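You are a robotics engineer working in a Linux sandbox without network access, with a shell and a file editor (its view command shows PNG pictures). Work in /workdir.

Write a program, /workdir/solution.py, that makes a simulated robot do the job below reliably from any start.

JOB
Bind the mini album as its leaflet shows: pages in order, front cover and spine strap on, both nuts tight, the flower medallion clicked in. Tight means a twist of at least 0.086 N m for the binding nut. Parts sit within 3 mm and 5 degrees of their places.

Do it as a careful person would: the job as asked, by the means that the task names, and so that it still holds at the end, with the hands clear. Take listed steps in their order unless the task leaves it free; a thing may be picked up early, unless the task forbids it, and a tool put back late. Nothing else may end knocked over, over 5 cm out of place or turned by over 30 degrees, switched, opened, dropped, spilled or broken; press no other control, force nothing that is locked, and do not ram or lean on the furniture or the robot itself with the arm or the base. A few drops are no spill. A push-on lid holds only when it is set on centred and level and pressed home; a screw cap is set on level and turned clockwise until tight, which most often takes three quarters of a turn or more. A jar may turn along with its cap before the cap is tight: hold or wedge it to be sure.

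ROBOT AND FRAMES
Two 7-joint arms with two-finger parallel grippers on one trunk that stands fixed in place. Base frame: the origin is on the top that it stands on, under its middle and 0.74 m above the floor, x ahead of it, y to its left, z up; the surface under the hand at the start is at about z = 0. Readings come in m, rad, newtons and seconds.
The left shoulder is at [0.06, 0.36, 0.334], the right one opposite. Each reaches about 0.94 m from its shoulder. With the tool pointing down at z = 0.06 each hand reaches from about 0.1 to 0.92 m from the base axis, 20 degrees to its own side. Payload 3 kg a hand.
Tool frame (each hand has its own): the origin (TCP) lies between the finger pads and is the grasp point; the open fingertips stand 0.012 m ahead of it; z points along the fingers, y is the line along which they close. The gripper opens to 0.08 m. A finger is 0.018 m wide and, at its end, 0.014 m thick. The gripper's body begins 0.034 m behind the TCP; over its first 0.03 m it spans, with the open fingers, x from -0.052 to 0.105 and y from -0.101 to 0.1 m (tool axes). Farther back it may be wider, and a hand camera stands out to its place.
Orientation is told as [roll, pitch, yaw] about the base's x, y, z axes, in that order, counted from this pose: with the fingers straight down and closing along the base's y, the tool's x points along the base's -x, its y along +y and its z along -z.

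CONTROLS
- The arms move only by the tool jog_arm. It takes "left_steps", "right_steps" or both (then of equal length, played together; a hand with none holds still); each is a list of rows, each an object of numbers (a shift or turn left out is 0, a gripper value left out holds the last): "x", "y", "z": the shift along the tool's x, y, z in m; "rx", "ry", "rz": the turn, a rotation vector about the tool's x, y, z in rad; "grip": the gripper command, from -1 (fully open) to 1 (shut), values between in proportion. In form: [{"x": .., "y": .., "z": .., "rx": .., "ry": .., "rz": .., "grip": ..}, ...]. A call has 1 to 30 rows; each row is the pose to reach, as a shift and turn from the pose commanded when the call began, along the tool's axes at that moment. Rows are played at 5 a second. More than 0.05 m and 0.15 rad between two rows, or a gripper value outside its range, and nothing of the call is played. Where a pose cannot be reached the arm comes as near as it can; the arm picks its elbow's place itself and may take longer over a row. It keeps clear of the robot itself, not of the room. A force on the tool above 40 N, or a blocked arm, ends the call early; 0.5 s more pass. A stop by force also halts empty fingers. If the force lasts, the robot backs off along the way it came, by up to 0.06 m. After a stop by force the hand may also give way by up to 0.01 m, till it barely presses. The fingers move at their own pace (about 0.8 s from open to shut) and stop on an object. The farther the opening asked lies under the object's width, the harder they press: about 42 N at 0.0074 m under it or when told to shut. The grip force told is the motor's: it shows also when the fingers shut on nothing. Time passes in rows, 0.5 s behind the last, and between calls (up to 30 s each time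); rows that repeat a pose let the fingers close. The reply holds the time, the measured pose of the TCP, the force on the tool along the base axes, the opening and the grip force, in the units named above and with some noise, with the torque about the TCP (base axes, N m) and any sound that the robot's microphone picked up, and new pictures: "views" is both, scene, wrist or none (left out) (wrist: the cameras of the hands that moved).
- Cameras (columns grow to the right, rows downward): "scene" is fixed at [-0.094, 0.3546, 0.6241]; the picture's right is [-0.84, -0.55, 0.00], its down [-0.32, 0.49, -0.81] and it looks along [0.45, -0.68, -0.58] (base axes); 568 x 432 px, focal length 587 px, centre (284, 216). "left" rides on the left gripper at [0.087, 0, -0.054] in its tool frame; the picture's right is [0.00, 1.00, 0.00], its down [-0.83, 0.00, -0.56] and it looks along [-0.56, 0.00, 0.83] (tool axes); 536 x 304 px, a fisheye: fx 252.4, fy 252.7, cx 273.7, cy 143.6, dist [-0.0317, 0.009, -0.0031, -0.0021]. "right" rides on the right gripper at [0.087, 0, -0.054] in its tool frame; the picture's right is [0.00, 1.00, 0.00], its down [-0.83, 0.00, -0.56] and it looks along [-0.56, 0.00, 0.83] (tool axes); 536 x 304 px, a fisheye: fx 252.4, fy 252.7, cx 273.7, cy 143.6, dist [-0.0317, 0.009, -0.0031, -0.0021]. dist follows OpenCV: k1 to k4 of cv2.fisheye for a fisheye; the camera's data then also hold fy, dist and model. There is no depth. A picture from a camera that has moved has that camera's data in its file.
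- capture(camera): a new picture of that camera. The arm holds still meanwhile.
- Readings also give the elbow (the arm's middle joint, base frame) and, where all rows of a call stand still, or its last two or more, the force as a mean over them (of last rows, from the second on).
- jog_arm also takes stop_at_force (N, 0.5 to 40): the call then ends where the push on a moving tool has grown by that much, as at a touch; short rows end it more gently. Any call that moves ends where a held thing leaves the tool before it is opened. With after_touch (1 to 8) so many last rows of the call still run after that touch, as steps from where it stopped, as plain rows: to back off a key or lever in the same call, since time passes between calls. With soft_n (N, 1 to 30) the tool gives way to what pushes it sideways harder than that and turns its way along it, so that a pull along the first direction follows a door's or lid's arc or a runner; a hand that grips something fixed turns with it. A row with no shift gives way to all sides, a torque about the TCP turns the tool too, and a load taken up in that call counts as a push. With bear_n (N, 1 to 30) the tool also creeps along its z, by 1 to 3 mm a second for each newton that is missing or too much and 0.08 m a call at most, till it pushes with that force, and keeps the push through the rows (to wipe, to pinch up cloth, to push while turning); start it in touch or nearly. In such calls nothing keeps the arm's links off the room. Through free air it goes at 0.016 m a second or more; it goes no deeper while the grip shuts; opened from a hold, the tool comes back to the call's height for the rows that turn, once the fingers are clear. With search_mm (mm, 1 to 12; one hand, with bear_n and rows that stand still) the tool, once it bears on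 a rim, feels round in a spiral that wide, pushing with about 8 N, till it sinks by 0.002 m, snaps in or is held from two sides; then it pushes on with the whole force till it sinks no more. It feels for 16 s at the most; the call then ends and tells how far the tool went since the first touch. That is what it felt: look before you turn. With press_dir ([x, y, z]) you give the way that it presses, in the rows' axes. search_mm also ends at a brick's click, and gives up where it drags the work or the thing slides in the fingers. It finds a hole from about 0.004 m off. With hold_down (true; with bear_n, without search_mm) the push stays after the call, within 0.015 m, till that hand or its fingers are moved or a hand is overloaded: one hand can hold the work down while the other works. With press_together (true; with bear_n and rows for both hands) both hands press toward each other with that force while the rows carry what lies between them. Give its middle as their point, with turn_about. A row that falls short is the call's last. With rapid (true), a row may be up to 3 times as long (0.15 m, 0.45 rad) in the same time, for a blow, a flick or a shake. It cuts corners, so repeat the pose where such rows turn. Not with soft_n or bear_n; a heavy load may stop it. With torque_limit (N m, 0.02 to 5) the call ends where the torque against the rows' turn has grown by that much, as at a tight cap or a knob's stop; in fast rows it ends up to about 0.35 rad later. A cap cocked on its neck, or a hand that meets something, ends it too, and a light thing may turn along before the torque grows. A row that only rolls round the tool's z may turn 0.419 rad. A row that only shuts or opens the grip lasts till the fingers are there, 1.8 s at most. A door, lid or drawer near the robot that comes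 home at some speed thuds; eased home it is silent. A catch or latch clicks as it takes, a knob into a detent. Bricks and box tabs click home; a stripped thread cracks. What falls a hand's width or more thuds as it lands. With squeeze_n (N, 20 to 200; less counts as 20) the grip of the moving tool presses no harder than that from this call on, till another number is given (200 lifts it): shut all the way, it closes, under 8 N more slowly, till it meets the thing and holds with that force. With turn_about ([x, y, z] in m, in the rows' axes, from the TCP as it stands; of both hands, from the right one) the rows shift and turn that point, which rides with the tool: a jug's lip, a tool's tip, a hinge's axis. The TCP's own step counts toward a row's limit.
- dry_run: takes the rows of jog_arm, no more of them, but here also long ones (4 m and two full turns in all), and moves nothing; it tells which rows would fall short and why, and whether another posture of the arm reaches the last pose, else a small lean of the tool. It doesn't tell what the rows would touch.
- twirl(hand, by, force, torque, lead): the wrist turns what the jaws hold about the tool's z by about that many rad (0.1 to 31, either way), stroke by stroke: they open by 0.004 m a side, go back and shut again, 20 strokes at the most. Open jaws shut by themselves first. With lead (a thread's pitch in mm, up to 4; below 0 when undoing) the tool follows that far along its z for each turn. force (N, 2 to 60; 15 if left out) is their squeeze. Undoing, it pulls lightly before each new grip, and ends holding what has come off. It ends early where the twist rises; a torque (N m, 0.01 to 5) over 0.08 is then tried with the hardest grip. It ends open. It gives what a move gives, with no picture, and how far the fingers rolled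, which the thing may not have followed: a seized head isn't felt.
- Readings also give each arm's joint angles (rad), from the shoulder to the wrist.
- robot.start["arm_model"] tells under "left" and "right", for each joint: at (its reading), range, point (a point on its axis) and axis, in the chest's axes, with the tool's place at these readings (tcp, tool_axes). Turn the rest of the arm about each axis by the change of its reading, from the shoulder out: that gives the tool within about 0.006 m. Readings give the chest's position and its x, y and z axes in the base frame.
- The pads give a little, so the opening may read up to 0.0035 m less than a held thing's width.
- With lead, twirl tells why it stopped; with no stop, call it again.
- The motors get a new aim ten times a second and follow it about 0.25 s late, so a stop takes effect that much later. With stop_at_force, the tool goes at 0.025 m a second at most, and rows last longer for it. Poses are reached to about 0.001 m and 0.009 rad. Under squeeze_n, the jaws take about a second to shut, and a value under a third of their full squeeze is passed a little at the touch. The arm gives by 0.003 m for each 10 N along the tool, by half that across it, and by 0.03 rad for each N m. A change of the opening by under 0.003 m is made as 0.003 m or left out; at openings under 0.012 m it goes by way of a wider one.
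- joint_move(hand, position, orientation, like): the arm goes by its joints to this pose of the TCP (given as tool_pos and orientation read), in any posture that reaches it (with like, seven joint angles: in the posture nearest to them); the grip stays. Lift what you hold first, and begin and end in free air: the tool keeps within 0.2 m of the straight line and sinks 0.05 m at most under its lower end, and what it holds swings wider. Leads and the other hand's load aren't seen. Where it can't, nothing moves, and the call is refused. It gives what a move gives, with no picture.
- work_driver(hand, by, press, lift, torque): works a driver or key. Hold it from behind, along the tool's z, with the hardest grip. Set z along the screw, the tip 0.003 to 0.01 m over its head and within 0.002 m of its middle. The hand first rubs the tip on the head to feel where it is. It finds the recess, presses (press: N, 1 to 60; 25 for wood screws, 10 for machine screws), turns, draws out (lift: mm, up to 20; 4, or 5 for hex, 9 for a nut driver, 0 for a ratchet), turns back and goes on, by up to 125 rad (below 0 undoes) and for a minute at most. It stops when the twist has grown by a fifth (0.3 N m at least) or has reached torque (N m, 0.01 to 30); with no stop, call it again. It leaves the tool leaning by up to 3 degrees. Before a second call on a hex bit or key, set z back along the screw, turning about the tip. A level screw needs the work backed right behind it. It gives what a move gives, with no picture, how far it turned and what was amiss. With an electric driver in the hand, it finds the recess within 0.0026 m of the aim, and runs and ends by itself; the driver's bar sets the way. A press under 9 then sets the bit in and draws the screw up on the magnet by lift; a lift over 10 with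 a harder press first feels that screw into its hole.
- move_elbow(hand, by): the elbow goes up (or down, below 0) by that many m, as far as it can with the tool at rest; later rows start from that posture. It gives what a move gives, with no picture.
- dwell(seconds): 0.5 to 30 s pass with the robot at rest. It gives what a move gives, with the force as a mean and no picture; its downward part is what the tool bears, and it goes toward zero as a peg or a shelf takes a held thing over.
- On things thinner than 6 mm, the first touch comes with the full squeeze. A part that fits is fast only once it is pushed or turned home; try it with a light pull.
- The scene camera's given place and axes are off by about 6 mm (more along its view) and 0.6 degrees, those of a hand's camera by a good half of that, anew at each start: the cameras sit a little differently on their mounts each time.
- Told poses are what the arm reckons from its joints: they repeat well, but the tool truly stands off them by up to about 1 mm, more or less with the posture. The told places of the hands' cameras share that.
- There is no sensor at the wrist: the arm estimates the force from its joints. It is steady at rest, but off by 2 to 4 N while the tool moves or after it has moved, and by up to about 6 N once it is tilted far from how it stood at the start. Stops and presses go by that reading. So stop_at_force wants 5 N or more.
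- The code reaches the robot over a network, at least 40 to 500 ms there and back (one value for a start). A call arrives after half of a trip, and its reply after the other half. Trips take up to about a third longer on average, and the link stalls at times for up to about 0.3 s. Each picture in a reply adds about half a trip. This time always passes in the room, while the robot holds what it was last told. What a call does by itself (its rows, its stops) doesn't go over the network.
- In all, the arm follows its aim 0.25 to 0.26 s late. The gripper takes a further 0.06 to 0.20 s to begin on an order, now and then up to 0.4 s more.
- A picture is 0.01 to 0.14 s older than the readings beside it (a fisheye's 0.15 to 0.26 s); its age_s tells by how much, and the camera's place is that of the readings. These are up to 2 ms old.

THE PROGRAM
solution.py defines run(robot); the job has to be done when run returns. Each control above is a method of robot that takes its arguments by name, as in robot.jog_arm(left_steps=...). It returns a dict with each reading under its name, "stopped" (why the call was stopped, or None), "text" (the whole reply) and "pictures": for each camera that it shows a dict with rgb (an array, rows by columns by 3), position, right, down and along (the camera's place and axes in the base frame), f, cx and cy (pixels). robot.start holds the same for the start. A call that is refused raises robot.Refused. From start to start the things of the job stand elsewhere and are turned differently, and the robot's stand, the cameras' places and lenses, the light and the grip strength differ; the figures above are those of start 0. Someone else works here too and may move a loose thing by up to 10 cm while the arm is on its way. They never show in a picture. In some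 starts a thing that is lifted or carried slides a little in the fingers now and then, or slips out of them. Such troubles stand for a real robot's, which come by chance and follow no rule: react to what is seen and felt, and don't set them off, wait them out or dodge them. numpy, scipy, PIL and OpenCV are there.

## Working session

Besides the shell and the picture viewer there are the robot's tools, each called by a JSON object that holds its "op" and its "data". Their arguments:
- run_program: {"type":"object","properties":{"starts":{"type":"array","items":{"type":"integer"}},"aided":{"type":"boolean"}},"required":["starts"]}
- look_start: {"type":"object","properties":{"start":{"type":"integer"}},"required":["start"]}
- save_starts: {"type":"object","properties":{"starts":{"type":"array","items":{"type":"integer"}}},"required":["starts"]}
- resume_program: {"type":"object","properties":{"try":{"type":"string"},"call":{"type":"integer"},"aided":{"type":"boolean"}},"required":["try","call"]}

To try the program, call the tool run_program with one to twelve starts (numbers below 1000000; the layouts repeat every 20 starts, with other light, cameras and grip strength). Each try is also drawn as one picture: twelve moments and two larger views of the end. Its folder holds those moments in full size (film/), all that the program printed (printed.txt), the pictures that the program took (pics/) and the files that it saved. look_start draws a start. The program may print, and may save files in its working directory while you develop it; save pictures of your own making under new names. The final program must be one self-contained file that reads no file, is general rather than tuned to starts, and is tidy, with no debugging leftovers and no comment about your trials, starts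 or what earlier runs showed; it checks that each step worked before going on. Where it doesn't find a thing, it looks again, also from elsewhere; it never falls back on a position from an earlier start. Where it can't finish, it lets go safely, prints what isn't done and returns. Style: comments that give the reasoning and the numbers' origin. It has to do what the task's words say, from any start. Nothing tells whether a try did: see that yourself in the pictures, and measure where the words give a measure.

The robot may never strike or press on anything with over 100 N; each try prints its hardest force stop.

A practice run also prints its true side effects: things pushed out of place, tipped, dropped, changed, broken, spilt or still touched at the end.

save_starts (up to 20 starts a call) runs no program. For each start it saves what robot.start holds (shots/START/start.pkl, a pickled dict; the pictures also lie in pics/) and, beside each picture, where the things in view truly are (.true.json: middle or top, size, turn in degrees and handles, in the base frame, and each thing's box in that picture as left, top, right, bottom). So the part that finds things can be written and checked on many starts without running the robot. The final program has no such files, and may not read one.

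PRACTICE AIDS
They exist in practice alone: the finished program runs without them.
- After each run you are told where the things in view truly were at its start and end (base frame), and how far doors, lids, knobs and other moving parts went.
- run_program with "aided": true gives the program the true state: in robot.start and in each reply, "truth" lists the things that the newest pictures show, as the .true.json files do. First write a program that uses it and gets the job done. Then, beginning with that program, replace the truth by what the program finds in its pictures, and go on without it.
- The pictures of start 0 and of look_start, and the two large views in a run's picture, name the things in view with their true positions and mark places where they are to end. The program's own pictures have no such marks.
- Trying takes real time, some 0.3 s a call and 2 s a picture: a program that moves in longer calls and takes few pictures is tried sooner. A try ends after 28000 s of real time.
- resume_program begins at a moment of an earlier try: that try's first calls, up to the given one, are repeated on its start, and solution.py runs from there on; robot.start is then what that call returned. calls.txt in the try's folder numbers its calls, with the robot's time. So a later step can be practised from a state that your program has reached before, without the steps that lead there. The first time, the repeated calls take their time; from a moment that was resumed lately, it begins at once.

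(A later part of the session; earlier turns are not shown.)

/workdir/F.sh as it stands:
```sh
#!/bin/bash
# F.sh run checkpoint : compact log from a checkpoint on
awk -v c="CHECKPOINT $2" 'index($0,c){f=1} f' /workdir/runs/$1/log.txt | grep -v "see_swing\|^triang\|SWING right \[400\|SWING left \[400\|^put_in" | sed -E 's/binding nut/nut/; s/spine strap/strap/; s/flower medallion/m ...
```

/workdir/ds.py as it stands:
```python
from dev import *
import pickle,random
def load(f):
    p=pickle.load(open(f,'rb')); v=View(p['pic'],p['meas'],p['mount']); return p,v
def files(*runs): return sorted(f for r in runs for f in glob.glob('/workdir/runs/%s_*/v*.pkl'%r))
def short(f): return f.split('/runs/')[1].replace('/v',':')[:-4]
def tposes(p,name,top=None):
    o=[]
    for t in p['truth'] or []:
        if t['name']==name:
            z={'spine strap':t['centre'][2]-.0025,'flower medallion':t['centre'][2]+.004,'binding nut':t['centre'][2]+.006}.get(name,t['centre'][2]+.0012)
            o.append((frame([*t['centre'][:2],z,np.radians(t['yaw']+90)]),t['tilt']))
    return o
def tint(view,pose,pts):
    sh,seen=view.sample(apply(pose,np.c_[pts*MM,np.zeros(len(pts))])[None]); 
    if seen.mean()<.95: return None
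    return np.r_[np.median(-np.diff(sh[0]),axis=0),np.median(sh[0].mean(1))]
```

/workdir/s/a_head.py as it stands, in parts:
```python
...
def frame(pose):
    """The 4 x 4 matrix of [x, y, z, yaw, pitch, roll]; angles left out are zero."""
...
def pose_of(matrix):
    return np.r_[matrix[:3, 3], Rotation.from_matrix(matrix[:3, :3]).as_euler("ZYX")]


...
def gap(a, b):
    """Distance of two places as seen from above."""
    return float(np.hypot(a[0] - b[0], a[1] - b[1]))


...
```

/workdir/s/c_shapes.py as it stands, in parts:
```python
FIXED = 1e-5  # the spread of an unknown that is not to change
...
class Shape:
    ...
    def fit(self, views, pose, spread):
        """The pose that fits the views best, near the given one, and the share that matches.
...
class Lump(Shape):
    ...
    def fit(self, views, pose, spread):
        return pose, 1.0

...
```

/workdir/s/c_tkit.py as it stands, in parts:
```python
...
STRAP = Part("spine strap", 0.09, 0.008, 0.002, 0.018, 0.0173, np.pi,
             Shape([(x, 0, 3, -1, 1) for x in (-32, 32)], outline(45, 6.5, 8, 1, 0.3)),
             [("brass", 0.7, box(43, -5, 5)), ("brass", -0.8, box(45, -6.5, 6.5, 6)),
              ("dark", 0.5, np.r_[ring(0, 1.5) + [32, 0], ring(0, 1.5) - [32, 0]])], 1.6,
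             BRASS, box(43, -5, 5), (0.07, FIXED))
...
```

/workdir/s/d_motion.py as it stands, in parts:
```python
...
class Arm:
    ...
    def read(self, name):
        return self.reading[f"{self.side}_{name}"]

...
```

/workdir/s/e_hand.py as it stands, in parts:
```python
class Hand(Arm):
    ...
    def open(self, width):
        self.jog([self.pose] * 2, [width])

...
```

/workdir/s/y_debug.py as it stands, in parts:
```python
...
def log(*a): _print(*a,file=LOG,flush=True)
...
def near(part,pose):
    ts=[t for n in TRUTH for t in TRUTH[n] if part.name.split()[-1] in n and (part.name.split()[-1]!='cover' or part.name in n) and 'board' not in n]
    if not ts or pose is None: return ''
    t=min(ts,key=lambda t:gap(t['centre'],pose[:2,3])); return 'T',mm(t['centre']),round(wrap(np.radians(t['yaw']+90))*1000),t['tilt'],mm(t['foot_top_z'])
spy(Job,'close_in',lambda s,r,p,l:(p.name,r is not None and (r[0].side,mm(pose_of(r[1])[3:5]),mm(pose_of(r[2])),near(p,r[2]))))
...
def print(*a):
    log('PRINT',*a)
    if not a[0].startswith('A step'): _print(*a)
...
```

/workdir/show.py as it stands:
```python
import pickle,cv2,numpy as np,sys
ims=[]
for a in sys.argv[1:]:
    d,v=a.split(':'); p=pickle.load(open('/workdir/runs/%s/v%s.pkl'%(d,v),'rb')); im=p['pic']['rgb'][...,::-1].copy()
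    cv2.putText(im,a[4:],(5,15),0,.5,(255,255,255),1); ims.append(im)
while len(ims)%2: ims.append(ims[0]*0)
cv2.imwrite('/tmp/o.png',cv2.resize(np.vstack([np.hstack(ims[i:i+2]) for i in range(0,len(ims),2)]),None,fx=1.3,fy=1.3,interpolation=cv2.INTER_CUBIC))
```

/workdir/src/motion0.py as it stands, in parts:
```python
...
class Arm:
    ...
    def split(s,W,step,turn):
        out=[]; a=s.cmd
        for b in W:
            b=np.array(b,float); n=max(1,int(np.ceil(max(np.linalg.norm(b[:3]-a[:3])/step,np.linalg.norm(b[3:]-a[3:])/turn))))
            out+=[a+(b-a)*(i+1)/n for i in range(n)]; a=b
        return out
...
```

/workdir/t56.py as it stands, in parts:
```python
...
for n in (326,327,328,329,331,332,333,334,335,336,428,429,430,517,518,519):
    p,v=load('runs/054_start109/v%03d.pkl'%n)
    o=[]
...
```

```bash
cd /workdir && for s in 313 315 316; do echo $s; ./F.sh 055_start$s nut2 190 | grep -v "^sight\|SWING\|ELBOW" | head -48; done
```

```text
313
CHECKPOINT nut2 1411.5
  v184 t1415 left [179.9,46.3,71,-2,-5,43] q3 -0.36 o0.04
  v185 t1419 left [180.2,95.9,70.6,-2,-5,43] q3 -0.43 o0.04
close_in medal ('left',[0,0],[180.7,45.7,24.2,-0.2,0,0],T[181,46,20],-454,0,[13,27]))
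shut [181.2,45.8,31,0,0,-3] 0.0248 17.1 [0,0.3,0.7]
  v186 t1431 left [181.2,45.8,31,0,0,-3] q3 -0.07 o0.0248
see_load medal held [0.3,0.2,-7.6,0,0,3] at [181.5,46,23.4,-0,0,0] share 1.00 T[181,46,20],-454,0,[13,27])
  v187 t1440 left [188.4,-80.7,65.7,-1327,4,-2] q3 -0.10 o0.0248
see_album True [185.4,-62.4,3116.4] share 0.78 T[185,-62,12],3124,0,[0,24])
see_load medal held [0.3,0.2,-7.4,0,0,3] at [188.7,-80.9,58.3,-1327,4,1] share 1.00 T[188,-80,55],-1780,0,[48,61])
  v188 t1445 left [185.3,-53.9,49.9,-1335,2,-2] q3 -0.11 o0.0248
see_load medal held [0.3,0.3,-7.5,0,0,3] at [185.6,-54.1,42.4,-1335,2,1] share 1.00 T[185,-53,39],-1798,0,[32,45])
  v189 t1452 left [185.6,-54.9,33.6,-1337,0,-2] q3 -0.09 o0.0248
see_load medal held [0.3,0.3,-7.5,0,0,3] at [185.9,-55.1,26.1,-1337,0,1] share 1.00 T[186,-54,22],-1798,0,[16,29])
  JOG False row 4 (left: [185.7,-53.9,30.9,-1331.7,-6,-6] [185.8,-53.7,33.6,-1335,2,-2] [0.4,1.2,0.9] []
  v190 t1461 left [185.8,-53.7,33.6,-1335,2,-2] q3 -0.09 o0.0248
see_load medal held [0.3,0.3,-7.4,0,0,3] at [186.1,-53.9,26.2,-1335,2,1] share 1.00 T[186,-53,22],-1798,0,[16,29])
  JOG False row 2 (left: [184.6,-55.2,39.5,-1333.3,4,3] [183.9,-54.4,41.4,-1330,0,-5] [-0.6,-0.4,1.1] []
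PRINT : the hand met something on its way down
  v191 t1485 left [205.5,-62.4,64.6,2,3,0] q3 -0.28 o0.0398
see_album True [186.1,-50.9,3125.8] share 0.78 T[185,-51,12],-3142,0,[0,24])
  v192 t1490 left [180.6,45.4,70.6,2,3,0] q3 -0.34 o0.0398
  v193 t1493 left [180.6,-4.4,70.7,2,3,0] q3 -0.36 o0.0398
close_in medal ('left',[0,0],[180,45.7,23.8,1.9,0,-0],T[180,46,20],-454,0,[13,27]))
shut [179.9,45.5,29.9,2,-7,0] 0.0251 17.1 [-0.4,0,1.3]
  v194 t1505 left [179.9,45.6,29.9,2,-7,0] q3 -0.09 o0.0251
see_load medal held [0.8,0.4,-6.8,-0,7,-0] at [180.8,46,23.1,2,0,-0] share 1.00 T[180,46,20],-454,0,[13,27])
  v195 t1514 left [190.9,-70.6,65.1,-1320,-9,2] q3 -0.13 o0.0251
see_album True [186.3,-51.3,3127.5] share 0.78 T[185,-51,12],-3142,0,[0,24])
see_load medal held [0.8,0.4,-6.7,-0,7,-0] at [191.5,-71.4,58.4,-1320,-2,2] share 1.00 T[191,-71,55],-1780,0,[48,62])
  v196 t1520 left [186.2,-42.6,49.1,-1320,-9,2] q3 -0.11 o0.0251
see_load medal held [0.8,0.4,-6.6,-0,7,-0] at [186.8,-43.4,42.5,-1320,-2,2] share 1.00 T[186,-43,39],-1780,0,[32,46])
  JOG False row 5 (left: [186.1,-42.4,29.9,-1318.4,-11,2] [185.9,-42.6,31.2,-1317,-10,4] [-0.2,-0.2,-0.2] []
  v197 t1527 left [185.9,-42.6,31.2,-1317,-10,4] q3 -0.08 o0.0251
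see_load medal held [0.8,0.4,-6.4,-0,7,-0] at [186.5,-43.4,24.8,-1317,-3,4] share 1.00 T[186,-43,21],-1780,0,[14,28])
  v198 t1538 left [186.3,-42.9,70.5,-12,-4,0] q3 -0.34 o0.0401
  v199 t1541 left [186.9,6.6,70.6,-12,-4,0] q3 -0.36 o0.0401
close_in medal ('left',[1309,0],[186.1,-42.7,24.7,-1317.1,0,-0],T[186,-43,21],-1780,0,[14,28]))
  JOG False row 17 (left: [186.1,-42.3,23.8,-18.3,-1,1] [186.1,-43,38.7,-21,-1,3] [-1.3,1.6,3.5] ['heard: snap']
CHECKPOINT medallion 1555.4
PRINT The album is bound.
315
CHECKPOINT nut2 1165.7
  v179 t1170 left [170.6,-68.6,69,854,560,-42] q3 0.14 o0.04
  v180 t1174 left [133.1,-35.7,69,854,562,-46] q3 0.18 o0.04
close_in medal ('left',[785.4,0],[167.9,-69.8,20.8,-24.4,429,-291.5],T[166,-71,18],2967,29,[3,32]))
shut [170.4,-67.6,26.2,852,503,126] 0.0252 17.4 [-0.9,-0.3,-1]
  v181 t1184 left [170.4,-67.7,26.2,852,503,126] q3 0.14 o0.0252
see_load medal held [-1.7,0.3,-4.6,0,-3,-3.4] at [167.3,-69.9,23,851.6,500,122.4] share 0.66 T[167,-70,17],2967,24,[3,31])
  v182 t1194 left [294.3,-196.4,65.3,-1417,2,0] q3 0.05 o0.0252
see_album True [290.8,-175,-70.3] share 0.88 T[290,-175,12],-70,0,[0,24])
see_load medal held [-1.7,0.3,-4.7,0,-3,-3.4] at [294.3,-194.7,60.6,-1417,-1,-3.4] share 0.78 T[294,-197,55],681,6,[47,64])
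  v183 t1199 left [289.6,-185.6,46.6,-1381,0,0] q3 0.04 o0.0252
see_load medal held [-1.7,0.3,-4.7,0,-3,-3.4] at [289.5,-183.9,41.9,-1381,-3,-3.4] share 0.75 T[289,-186,37],733,6,[28,45])
  JOG False row 4 (left: [291,-183.8,28.4,-1376.4,-1.8,3.7] [290.9,-184.4,32.2,-1372,2,0] [-1.8,2.3,-1.3] []
  v184 t1205 left [290.7,-184.7,32.2,-1372,0,0] q3 0.04 o0.0252
see_load medal held [-1.7,0.3,-4.6,0,-3,-3.4] at [290.6,-183,27.6,-1372,-3,-3.4] share 0.75 T[291,-186,22],733,5,[14,31])
  JOG False row 5 (left: [290.2,-182.9,28.4,-1374.4,3.2,-1.3] [290.3,-183.5,32.2,-1380,2,0] [-0.5,1.6,-0.7] []
  v185 t1213 left [290.2,-183.7,32.3,-1380,0,0] q3 0.04 o0.0252
see_load medal held [-1.7,0.3,-4.5,0,-3,-3.4] at [290.2,-182,27.8,-1380,-3,-3.4] share 0.62 T[290,-185,22],716,6,[14,31])
  JOG False row 5 (left: [289.1,-184.9,28,-1375.4,8.2,3.7] [289.4,-185.6,32.1,-1372,9,5] [1.3,0.9,1.3] []
  v186 t1221 left [289.5,-185.5,32.1,-1372,9,5] q3 0.04 o0.0252
see_load medal held [-1.7,0.3,-4.2,0,-3,-3.4] at [289.5,-183.7,27.9,-1372,6,1.6] share 0.78 T[289,-186,22],733,4,[15,30])
  JOG False row 6 (left: [291.1,-185.4,27.5,-1384.4,5.2,3.7] [291.8,-185.8,32.1,-1377,1,2] [0.2,0.3,1.7] []
  v187 t1229 left [291.8,-185.9,32.1,-1377,1,2] q3 0.05 o0.0252
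see_load medal held [-1.7,0.3,-4.3,0,-3,-3.4] at [291.8,-184.2,27.8,-1377,-2,-1.4] share 1.00 T[291,-187,22],716,3,[15,30])
  JOG False row 5 (left: [290.3,-186.1,27.5,-1377.4,-0.8,2.7] [290.7,-186.6,31.7,-1377,2,2] [0.6,0.2,2.6] []
  v188 t1237 left [290.7,-186.6,31.7,-1377,2,2] q3 0.05 o0.0252
see_load medal held [-1.7,0.3,-4.2,0,-3,-3.4] at [290.7,-184.9,27.5,-1377,-1,-1.4] share 0.69 T[290,-187,22],716,0,[16,29])
  JOG False row 2 (left: [291.3,-184.4,32.6,-1384,5.1,6.3] [290.6,-184.2,32.2,-1386,2,2] [1.7,1.1,0.3] []
PRINT : the hand met something on its way down
  v189 t1263 left [311.1,-174.5,65.2,0,0,2] q3 -0.15 o0.04
see_album True [291.7,-175.5,-69.9] share 0.75 T[291,-177,12],-70,0,[0,24])
  v190 t1268 left [168.2,-69.4,68.1,66,3,2] q3 -0.14 o0.04
  v191 t1271 left [165.1,-19.9,68.1,66,3,2] q3 -0.15 o0.04
  v192 t1276 left [177,-67.8,66.7,864,368,44] q3 0.12 o0.04
  v193 t1278 left [139.2,-35.7,67.3,864,368,44] q3 0.19 o0.04
close_in medal ('left',[0,0],[174.4,-70.2,20.6,861.5,393.3,34.6],T[173,-71,16],2862,21,[4,29]))
shut [176.3,-68.9,26.4,860,391,33] 0.0249 17.8 [-0.8,-2.6,-0.1]
  v194 t1290 left [176.3,-68.9,26.4,860,391,33] q3 0.15 o0.0249
see_load medal held [-0.5,0.4,-5.8,0,2.4,1] at [174.1,-70.5,21.3,860.1,393.4,34] share 1.00 T[173,-71,16],2862,21,[4,29])
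  v195 t1299 left [295.7,-194.6,65.1,-1374,-3,0] q3 0.05 o0.0249
see_album True [291.9,-176.4,-69.2] share 0.84 T[291,-177,12],-70,0,[0,24])
see_load medal held [-0.5,0.4,-5.9,0,2.4,1] at [296,-194.1,59.2,-1374,-0.6,1] share 0.88 T[295,-196,54],611,2,[47,62])
  v196 t1304 left [290.5,-184.5,47.9,-1374,-3,0] q3 0.05 o0.0249
see_load medal held [-0.5,0.4,-5.8,0,2.4,1] at [290.8,-184,42.1,-1374,-0.6,1] share 0.97 T[290,-185,37],611,2,[30,45])
  JOG False row 6 (left: [291.3,-185.1,28.7,-1374.8,-6.5,1] [290.6,-184.9,31.7,-1374,-2,0] [0.6,-0.5,1.6] []
  v197 t1310 left [290.6,-184.9,31.7,-1374,-2,0] q3 0.03 o0.0249
see_load medal held [-0.5,0.4,-5.7,0,2.4,1] at [290.9,-184.4,26,-1374,0.4,1] share 1.00 T[291,-186,21],611,1,[14,28])
  v198 t1318 left [291,-184,31.4,-1374,-4,2] q3 0.03 o0.0249
316
CHECKPOINT nut2 1128.9
  v183 t1136 left [242,-20.1,69.3,-2573,449,-44] q3 0.81 o0.04
  v184 t1141 left [268.7,-61.7,69.4,-2573,449,-44] q3 0.00 o0.04
  v185 t1145 left [242.5,-19.8,66.8,-1972,503,-28] q3 0.02 o0.04
  v186 t1148 left [288.8,-39.2,66.7,-1972,503,-28] q3 0.00 o0.04
close_in medal ('left',[-2094.4,0],[243.2,-17.2,20.3,86.9,-204.3,451.3],T[243,-15,17],1100,27,[5,30]))
shut [242.2,-20.9,26,-1974,492,-44] 0.025 19.6 [1.5,-1.4,1.5]
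  v187 t1159 left [242.2,-21,26,-1974,492,-44] q3 0.00 o0.025
see_load medal held [-2.3,0.2,-5.1,0,-1.4,-0.2] at [244,-16.9,22.6,-1973.9,490.6,-44.1] share 1.00 T[244,-15,17],1082,27,[5,30])
  v188 t1165 left [262.5,-130.8,64.6,-1974,3,2] q3 0.15 o0.025
see_album True [271.1,-110.1,-342.2] share 0.72 T[271,-110,12],-332,0,[0,24])
see_load medal held [-2.3,0.2,-5.4,0,-1.4,-0.2] at [263.6,-128.7,59.2,-1974,1.6,1.8] share 0.69 T[263,-130,54],1047,1,[47,62])
  v189 t1170 left [267.9,-120,47,-1916,5,2] q3 0.11 o0.025
see_load medal held [-2.3,0.2,-5.2,0,-1.4,-0.2] at [268.9,-117.8,41.8,-1916,3.6,1.8] share 0.66 T[268,-118,37],1117,1,[30,44])
  JOG False row 5 (left: [267.2,-119.3,29.2,-1911.9,0.5,-1.3] [268,-119.8,31.1,-1916,5,2] [0.9,-2.7,1.4] []
  v190 t1176 left [268,-119.8,31.1,-1916,5,2] q3 0.10 o0.025
see_load medal held [-2.3,0.2,-5.3,0,-1.4,-0.2] at [269,-117.6,25.8,-1916,3.6,1.8] share 0.91 T[268,-118,21],1117,1,[14,28])
  JOG False row 5 (left: [268.6,-119.2,29.2,-1910.9,6.5,2.7] [268.1,-118.9,31.2,-1908,5,2] [0.4,-0.1,1.8] []
  v191 t1184 left [268.1,-118.9,31.2,-1908,5,2] q3 0.10 o0.025
see_load medal held [-2.3,0.2,-5.3,0,-1.4,-0.2] at [269.1,-116.7,25.9,-1908,3.6,1.8] share 0.88 T[269,-117,21],1117,1,[14,28])
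  v192 t1192 left [266.8,-121.4,31.1,-1917,5,2] q3 0.10 o0.025
see_load medal held [-2.3,0.2,-5.5,0,-1.4,-0.2] at [267.8,-119.2,25.6,-1917,3.6,1.8] share 0.91 T[267,-119,21],1100,1,[14,28])
  v193 t1200 left [269.2,-120.8,32.5,-1915,2,2] q3 0.11 o0.025
see_load medal held [-2.3,0.2,-5.6,0,-1.4,-0.2] at [270.2,-118.7,26.9,-1915,0.6,1.8] share 0.91 T[270,-119,22],1100,1,[16,29])
  JOG False row 4 (left: [267.3,-121.6,29.8,-1913.9,1.5,4.7] [267.4,-121,32.5,-1908,-2,-4] [0.8,-0.9,1.9] []
  v194 t1207 left [267.4,-121.1,32.5,-1908,-2,-4] q3 0.12 o0.025
see_load medal held [-2.3,0.2,-5.3,0,-1.4,-0.2] at [268.3,-119,27.2,-1908,-3.4,-4.2] share 0.81 T[268,-119,22],1117,0,[16,29])
  JOG False row 4 (left: [268.5,-118.2,29.8,-1911.9,-3.5,-3.3] [268.3,-118.4,32.5,-1916,3,7] [2.5,-0.4,3] []
  v195 t1215 left [268.4,-118.5,32.5,-1916,3,7] q3 0.11 o0.025
see_load medal held [-2.3,0.2,-5.4,0,-1.4,-0.2] at [269.4,-116.4,27.1,-1916,1.6,6.8] share 0.91 T[269,-117,22],1100,1,[16,29])
  v196 t1223 left [266.9,-119.4,32.1,-1916,5,0] q3 0.11 o0.025
see_load medal held [-2.3,0.2,-5.3,0,-1.4,-0.2] at [267.9,-117.2,26.8,-1916,3.6,-0.2] share 0.88 T[267,-118,22],1100,1,[16,29])
PRINT : the medallion does not find its hole
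  JOG False row 15 (left: [241.4,-21.4,24.9,-1974,492,-44] [241.7,-21.7,25.4,-1974,496,-44] [0.1,-1.4,3] []
  v197 t1241 left [291.2,-109.6,65.2,0,-1,0] q3 -0.19 o0.0401
see_album True [268.7,-113.1,-379.2] share 0.66 T[269,-113,12],-367,0,[0,24])
  v198 t1244 left [243.1,-17.6,67.3,119,-2,4] q3 -0.22 o0.0401
  v199 t1247 left [237.1,32.8,66.9,119,-2,4] q3 -0.23 o0.0401
  v200 t1254 left [242,-20.5,65.9,-1984,454,-35] q3 -0.01 o0.0401
  v201 t1257 left [287.6,-41.4,66.3,-1984,454,-35] q3 -0.03 o0.0401
close_in medal ('left',[0,0],[243,-17.6,20.5,-1990.3,465.2,-51.8],T[244,-16,17],1082,26,[5,30]))
shut [242,-20.5,26.3,-1993,466,-53] 0.0248 18.8 [1.4,-2.2,3.4]
  v202 t1268 left [242,-20.5,26.3,-1993,466,-53] q3 -0.04 o0.0248
see_load medal held [-1.1,0.1,-5.8,0,-0.9,-0] at [243.3,-17.2,21.6,-1992.9,465.1,-53] share 1.00 T[244,-16,17],1065,26,[5,30])
  v203 t1273 left [261.3,-131.8,65.5,-1950,0,0] q3 0.12 o0.0248
see_album True [268.7,-113.6,-379.4] share 0.72 T[269,-113,12],-367,0,[0,24])
see_load medal held [-1.1,0.1,-5.7,0,-0.9,-0] at [261.8,-130.8,59.8,-1950,-0.9,-0] share 0.69 T[261,-131,55],1100,2,[48,62])
  v204 t1278 left [265.4,-121.9,48,-1950,0,-2] q3 0.09 o0.0248
```

```bash
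cd /workdir && grep -n -B9 -A8 "arm was blocked (arm near" runs/055_start312/log.txt | cut -c1-230 | tail -32; grep -B8 -A3 "slipped" runs/055_start312/log.txt | cut -c1-200
```

```text
464-see_album True [127.3, -74.2, -1824.3] share 0.72 ('T', [127.0, -74.0, 12.0], -1815, 0, [0.0, 24.0])
465-see_load flower medallion held [-2.4, 0.5, -7.6, 0.0, 249.0, 0.0] at [107.7, -65.2, 57.2, 2562.0, -1.0, 0.0] share 0.59 ('T', [107.0, -64.0, 53.0], 646, 0, [47.0, 60.0])
466-  ELBOW left q3 0.529
467-  v185 t1205 left [119.5, -71.5, 49.8, 2627.0, -250.0, -2.0] q3 0.49 open 0.0246 F [-1.6, -0.9, -0.3] Mz 0.08 g 17.5
468-see_load flower medallion held [-2.4, 0.5, -7.5, 0.0, 249.0, 0.0] at [119.6, -72.1, 41.9, 2626.5, -1.0, -1.9] share 0.62 ('T', [119.0, -71.0, 38.0], 698, 0, [31.0, 45.0])
469-  JOG False row 5 (left hand): the force on the tool changed by as much [119.1, -71.4, 31.5, -3656.9, -248.0, -3.0] [119.5, -71.3, 33.3, 2627.0, -250.0, -2.0] [-1.9, -0.6, 1.2] []
470-  v186 t1211 left [119.5, -71.3, 33.2, 2627.0, -250.0, -2.0] q3 0.46 open 0.0246 F [-1.8, -0.4, 1.9] Mz 0.12 g 17.2
471-see_load flower medallion held [-2.4, 0.5, -7.6, 0.0, 249.0, 0.0] at [119.6, -71.9, 25.3, 2626.5, -1.0, -1.9] share 0.66 ('T', [119.0, -71.0, 21.0], 698, 0, [14.0, 28.0])
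472-  ELBOW left q3 0.525
473:  JOG False row 16 (left hand): the arm was blocked (arm near the robot [119.6, -71.6, 71.1, -113.6, -8.3, -0.1] [119.9, -71.4, 70.3, -2054.0, -145.0, -3.0] [-2.0, -0.7, 0.4] []
474:PRINT A step did not work out: the left hand stopped on its way (stopped in row 16 (left hand): the arm was blocked (arm near the robot's body); the commanded pose is now the measured one)
475:  JOG False row 3 (left hand): the arm was blocked (arm near the robot' [147.3, -74.2, 65.0, 0.0, 0.0, 0.0] [121.0, -71.6, 70.0, -1878.0, -131.0, -9.0] [-2.3, -0.4, 0.5] []
476-  SWING left [400.0, 359.8, 500.0, 0.0, 0.0, 0.0] q3 -0.003
477-  SWING right [153.4, -54.1, 170.0, 0.0, 0.0, 0.0] q3 0.04
478-  v187 t1232 right [146.9, -74.3, 65.1, 2.0, 0.0, -2.0] q3 0.07 open 0.08 F [1.1, 0.9, 1.2] Mz -0.16 g 0.0
479-see_album True [127.1, -72.6, -1828.1] share 0.78 ('T', [126.0, -73.0, 12.0], -1833, 0, [0.0, 24.0])
480-  SWING right [400.0, -360.2, 500.0, 0.0, 0.0, 0.0] q3 0.0
481-  SWING left [119.3, -70.5, 170.0, 4.5, 0.0, 0.0] q3 0.073
482-  v188 t1244 left [119.2, -70.4, 69.9, 5.0, 0.0, 0.0] q3 0.07 open 0.0397 F [-2.1, -0.7, 0.3] Mz -0.02 g 0.2
483-sight flower medallion [119.2, -70.8, 23.6, -1828.1, -4.4, 0.4]
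  v117 t808 left [228.8, -213.9, 65.9, -1304.0, -243.0, -3.0] q3 0.22 open 0.0298 F [-2.9, -1.7, -0.4] Mz 0.06 g 0.1
sight binding nut [181.2, -226.8, 20.0, -0.0, 0.0, -0.0]
triangulate [181.0, -227.4, 19.4, 0.0, -0.0, -0.0] 0.8461538461538461
close_in binding nut ('left', [-1309.0, -250.0], [181.0, -227.4, 19.4, 0.0, -0.0, -0.0], ('T', [180.0, -228.0, 14.0], 1850, 0, [8.0, 20.0]))
shut [181.1, -228.2, 26.2, -1304.0, -242.0, -2.0] 0.015 17.4 [-0.9, -0.4, 0.4]
  v118 t819 left [181.2, -228.2, 26.2, -1304.0, -242.0, -2.0] q3 0.12 open 0.015 F [-0.8, -0.6, 0.3] Mz 0.18 g 17.9
see_load binding nut held [-2.4, 0.5, -6.3, 0.5, 242.0, 2.1] at [181.5, -227.3, 19.5, -1304.0, -0.0, -0.0] share 1.00 ('T', [181.0, -228.0, 14.0], 1868, 0, [8.0, 20.0])
  JOG False row 3 (left hand): the held thing left the tool; the comman [130.6, -98.1, 65.0, -1362.2, -242.0, 0.0] [153.6, -158.8, 64.5, -1313.0, -244.0, 5.0] [-2.0, -1.3, 0.1] []
PRINT A step did not work out: the binding nut has slipped out of the fingers
  v119 t832 left [146.6, -78.7, 64.7, -3.0, 4.0, 0.0] q3 -0.01 open 0.0301 F [-1.5, -2.2, -0.7] Mz 0.02 g 0.0
see_album True [124.9, -76.4, -1860.4] share 0.72 ('T', [125.0, -76.0, 12.0], -1868, 0, [0.0, 24.0])
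  v120 t835 left [154.3, -157.9, 65.0, -3.0, 4.0, 0.0] q3 -0.00 open 0.0301 F [-1.7, -0.4, -1.1] Mz 0.07 g 0.2
```

```bash
cd /workdir && cat > t57.py <<'X'
from ds import *
import sys
for d in sorted(sum((glob.glob('runs/%s_*'%r) for r in sys.argv[1:]),[])):
    vs=[]; n=0; album=None; on=False
    for l in open(d+'/log.txt'):
        if l.startswith('CHECKPOINT front'): on=True
        if l.startswith('CHECKPOINT strap'): break
        if l.startswith('  v'): n=int(l[3:6])
        if on and l.startswith('see_album') and 'False' not in l: album=eval(l[l.index('['):l.index(']')+1])
        if on and l.startswith('sight spine') and album:
            p,v=load(d+'/v%03d.pkl'%n); t=[t for t in p['truth'] or [] if t['name']=='spine strap']
            if t and t[0]['centre'][2]<.0235 and gap(t[0]['centre'],np.array(album[:2])/1e3)<.03: vs.append((n,v,t[0],album))
    for (n,v,t,a),(n2,v2,_,_) in list(zip(vs[::2],vs[1::2]))[:2]:
        seat=frame([a[0]/1e3,a[1]/1e3,0,a[2]/1e3])@frame([0,.021,STRAP.seat]); o=d[5:]+' v%d T%s'%(n,t['foot_top_z'])
        for g in (seat,seat@frame([0,0,.002])):
            x,sh=STRAP.shape.fit([v,v2],g,[.001,.001,.002,.02,.02,FIXED]); o+=' | %s %.2f'%(np.round(pose_of(np.linalg.inv(seat)@x)[:5]*1e3,1),sh)
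        print(o)
X
python t57.py 055 047 045; python show.py 055_start305:056 055_start305:057 055_start316:057 055_start316:058
```

```text
045_start101 v67 T[0.016, 0.025] | [ 0.7 -0.6 -1.1 -3.3  4.7] 0.80 | [ 0.9 -0.7 -0.8 -3.3  2.6] 0.70
045_start102 v58 T[0.016, 0.025] | [ -1.7  -0.1   0.3   6.6 -19.6] 0.65 | [ -1.8  -0.1   0.5   5.8 -24.2] 0.70
045_start103 v69 T[0.016, 0.025] | [ -1.6   0.    1.2 -27.6  25.9] 0.65 | [-1.2 -0.   0.3 -1.9  8.8] 0.65
045_start107 v67 T[0.016, 0.025] | [-0.4 -0.9 -0.6 -2.9 -0.7] 0.65 | [-0.4 -0.9 -0.6 -3.  -0.5] 0.65
045_start108 v74 T[0.016, 0.025] | [ -0.7   0.   -0.7   0.3 -32.1] 0.80 | [ -0.6   0.   -0.7   0.3 -31.1] 0.80
045_start111 v54 T[0.016, 0.025] | [-1.4 -0.2 -1.1  9.1 -3.9] 0.70 | [ -1.4  -0.3  -0.9   7.  -10.8] 0.80
045_start113 v63 T[0.016, 0.025] | [ 0.2 -0.8  0.2 -9.8  4. ] 0.75 | [ 0.4 -1.   0.6 -6.1  8.8] 0.65
045_start114 v64 T[0.016, 0.025] | [ 0.2  1.2 -0.2 -4.2  0.5] 0.70 | [-1.3  1.2  1.9 -3.6 20.5] 0.35
045_start117 v60 T[0.016, 0.025] | [ -1.5  -0.8  -1.1   0.8 -22.8] 0.70 | [  1.4   0.3   1.9 -12.8  14.8] 0.30
047_start100 v58 T[0.016, 0.025] | [-1.2  0.5 -0.7  0.8 11.1] 0.85 | [-1.1  0.5 -0.7  0.6 11. ] 0.85
047_start108 v55 T[0.016, 0.025] | [ -0.1  -0.4  -1.   -0.2 -11.5] 0.75 | [ -0.2  -0.3  -0.9  -0.5 -10.8] 0.70
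047_start109 v67 T[0.016, 0.025] | [ 0.8 -0.  -0.8 -6.4 13. ] 0.60 | [ 0.9 -0.1 -0.6 -6.5 12. ] 0.60
047_start114 v58 T[0.016, 0.025] | [ -2.4   0.5   0.9 -18.4   5.8] 0.55 | [ -1.1  -0.1  -0.2   5.5 -46.2] 0.75
055_start301 v72 T[0.016, 0.025] | [  1.4   0.7   1.1 -12.   -6.3] 0.30 | [ 2.2  0.4  1.8 -7.8 -3.7] 0.60
055_start302 v58 T[0.016, 0.025] | [ -2.    1.8   0.3 -12.9  -0.1] 0.70 | [-2.7  1.2  5.2 10.3 35.8] 0.45
055_start303 v56 T[0.016, 0.025] | [-0.3  0.5 -1.4  3.2 -6.1] 0.75 | [-0.5  0.5 -1.1  1.7 -4.2] 0.75
055_start305 v56 T[0.016, 0.025] | [-0.7 -0.5  0.  -2.5 -6.6] 0.85 | [-1.  -0.4  0.5 -7.2 -0.8] 0.65
055_start305 v59 T[0.016, 0.025] | [  0.1  -1.1  -1.4 -15.8 -19.7] 0.40 | [ -0.7  -0.3  -0.4  -1.5 -11.4] 0.80
055_start306 v58 T[0.016, 0.025] | [ -1.5   1.1   1.9 -14.8  13.8] 0.70 | [-1.1  1.   1.3 -0.9  5.3] 0.65
055_start307 v59 T[0.016, 0.025] | [ -1.2   1.1   0.7 -21.5   9.7] 0.75 | [ -1.3   1.3   1.  -16.5   8. ] 0.65
055_start310 v56 T[0.016, 0.025] | [-2.   0.2  0.3 -5.5  6.9] 0.55 | [ -1.4   0.5   1.9  -0.7 -51.1] 0.50
055_start312 v56 T[0.016, 0.025] | [-1.1 -0.3  0.6 -9.6 -2.1] 0.60 | [-1.1 -0.4  0.6 -6.6 -4.9] 0.60
055_start313 v57 T[0.016, 0.025] | [  2.   -0.2   0.3 -11.4  12.6] 0.85 | [ 1.6 -1.   2.1  8.1 46.3] 0.40
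055_start315 v59 T[0.016, 0.025] | [-0.6 -0.4 -0.5  3.8 -7. ] 0.75 | [ -0.5  -0.2   0.1   9.1 -30.3] 0.70
055_start316 v57 T[0.016, 0.025] | [ -0.5  -0.3  -1.8   5.9 -18. ] 0.60 | [ -0.5  -0.3  -1.6   5.4 -17. ] 0.60
055_start316 v60 T[0.016, 0.025] | [ -1.3  -0.6  -0.5  -5.1 -19.1] 0.70 | [ -1.3  -0.6  -0.4  -5.3 -18.2] 0.70
055_start318 v61 T[0.016, 0.025] | [  0.3   0.3  -1.6 -13.6 -31.1] 0.50 | [  0.1   0.1  -1.6  -2.5 -37.8] 0.15
```

View /tmp/o.png

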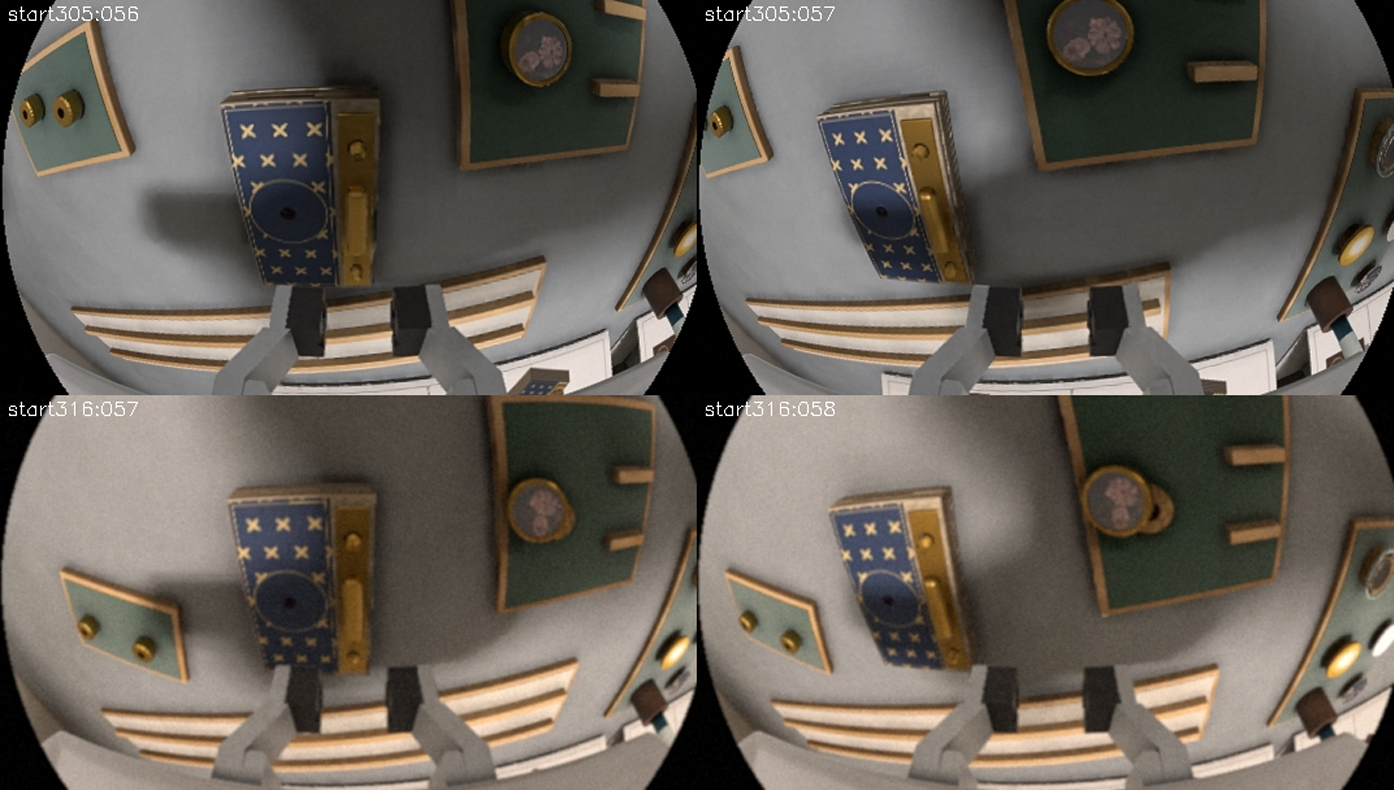

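```bash
cd /workdir && cat > t58.py <<'X'
import glob,sys,re,numpy as np
E=[]
for d in sorted(glob.glob('runs/%s_*'%sys.argv[1])):
    L=open(d+'/log.txt').read().split('CHECKPOINT'); o=d[9:]
    for seg in L[1:7]:
        a=re.findall(r"see_album (\w+) (\[.*?\]) share ([\d.]+) \('T', (\[.*?\]), (-?\d+)",seg)
        a=a[-2:] if len(a)>1 and a[-2][0]=='False' else a[-1:]
        o+=' |'+' '.join(x[2] for x in a)+' n%d'%(seg.count('see_load')-5)
        x=a[-1]; e=np.r_[np.array(eval(x[1]))[:2]-eval(x[3])[:2],(eval(x[1])[2]-int(x[4])+3142)%6283-3142]; E.append(e)
    print(o)
print(np.std(E,axis=0),np.abs(E).max(0))
X
python t58.py 055; grep -h "^sight binding\|close_in binding" runs/055_start303/log.txt | head -0; ./F.sh 055_start303 strap 170 | grep -v "^sight\|SWING" | head -14
```

```text
start301 |0.72 n0 |0.53 n0 |0.60 n0 |0.50 0.90 n1 |0.55 n0 |0.28 0.88 n11
start302 |0.68 n0 |0.57 n0 |0.45 1.00 n0 |0.45 0.90 n0 |0.57 n0 |0.34 0.88 n1
start303 |0.70 n0 |0.57 n0 |0.57 n0 |0.57 n1 |0.60 n0 |0.44 0.94 n0
start305 |0.65 n0 |0.55 n1 |0.55 n0 |0.53 n0 |0.53 n0 |0.81 n0
start306 |0.68 n0 |0.53 n1 |0.53 n0 |0.60 n1 |0.53 n0 |0.47 0.91 n1
start307 |0.60 n0 |0.55 n1 |0.47 1.00 n0 |0.53 n0 |0.50 1.00 n0 |0.34 0.91 n1
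start310 |0.65 n0 |0.53 n0 |0.42 1.00 n0 |0.53 n0 |0.55 n0 |0.44 0.94 n0
start312 |0.78 n0 |0.72 n0 |0.68 n0 |0.60 n2 |0.62 n0 |0.56 n0
start313 |0.57 n0 |0.68 n0 |0.47 0.85 n0 |0.50 0.90 n0 |0.57 n0 |0.47 0.88 n0
start315 |0.65 n0 |0.57 n0 |0.62 n1 |0.53 n2 |0.57 n0 |0.47 0.94 n0
start316 |0.68 n0 |0.62 n0 |0.62 n2 |0.57 n0 |0.57 n0 |0.81 n0
start318 |0.50 0.93 n1 |0.45 1.00 n0 |0.45 0.93 n1 |0.47 0.80 n1 |0.53 n0 |0.88 n0
[0.58102055 0.69542015 6.17517041] [ 2.   1.6 20.1]
CHECKPOINT strap 438.3
  v058 t442 left [272.8,-219.5,65.9,-2,0,-2] q3 0.02 o0.03
  v059 t445 left [273,-169.6,65.5,-2,0,-2] q3 0.02 o0.03
close_in nut ('left',[0,0],[272.6,-221.2,19.1,-0,-0,0],T[273,-221,14],-3072,0,[8,20]))
  JOG False row 2 (left: [273.1,-221.3,28.3,4,-0,2] [273,-222.3,31.8,-2,0,-2] [1.2,0.4,-0.5] []
PRINT : the fingers have no room round the nut
  v060 t456 left [290.9,-90,64.8,-2,0,-2] q3 0.02 o0.03
see_album True [271.6,-89.8,-416.9] share 0.66 T[271,-89,12],-419,0,[0,24])
  v061 t461 left [272.2,-220.7,64.8,-1309,4,0] q3 0.28 o0.03
  v062 t467 left [284.9,-248.4,65,525,0,0] q3 -0.07 o0.03
  v063 t470 left [260.5,-205.1,65,524,0,0] q3 -0.06 o0.03
close_in nut ('left',[523.6,0],[285.9,-249.1,19,-0,-0,0],T[286,-248,14],-3037,0,[8,20]))
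shut [286.7,-249.5,23.2,522,0,0] 0.0152 18.1 [1,0.3,0.4]
  v064 t480 left [286.7,-249.5,23.2,522,0,0] q3 -0.06 o0.0152
```

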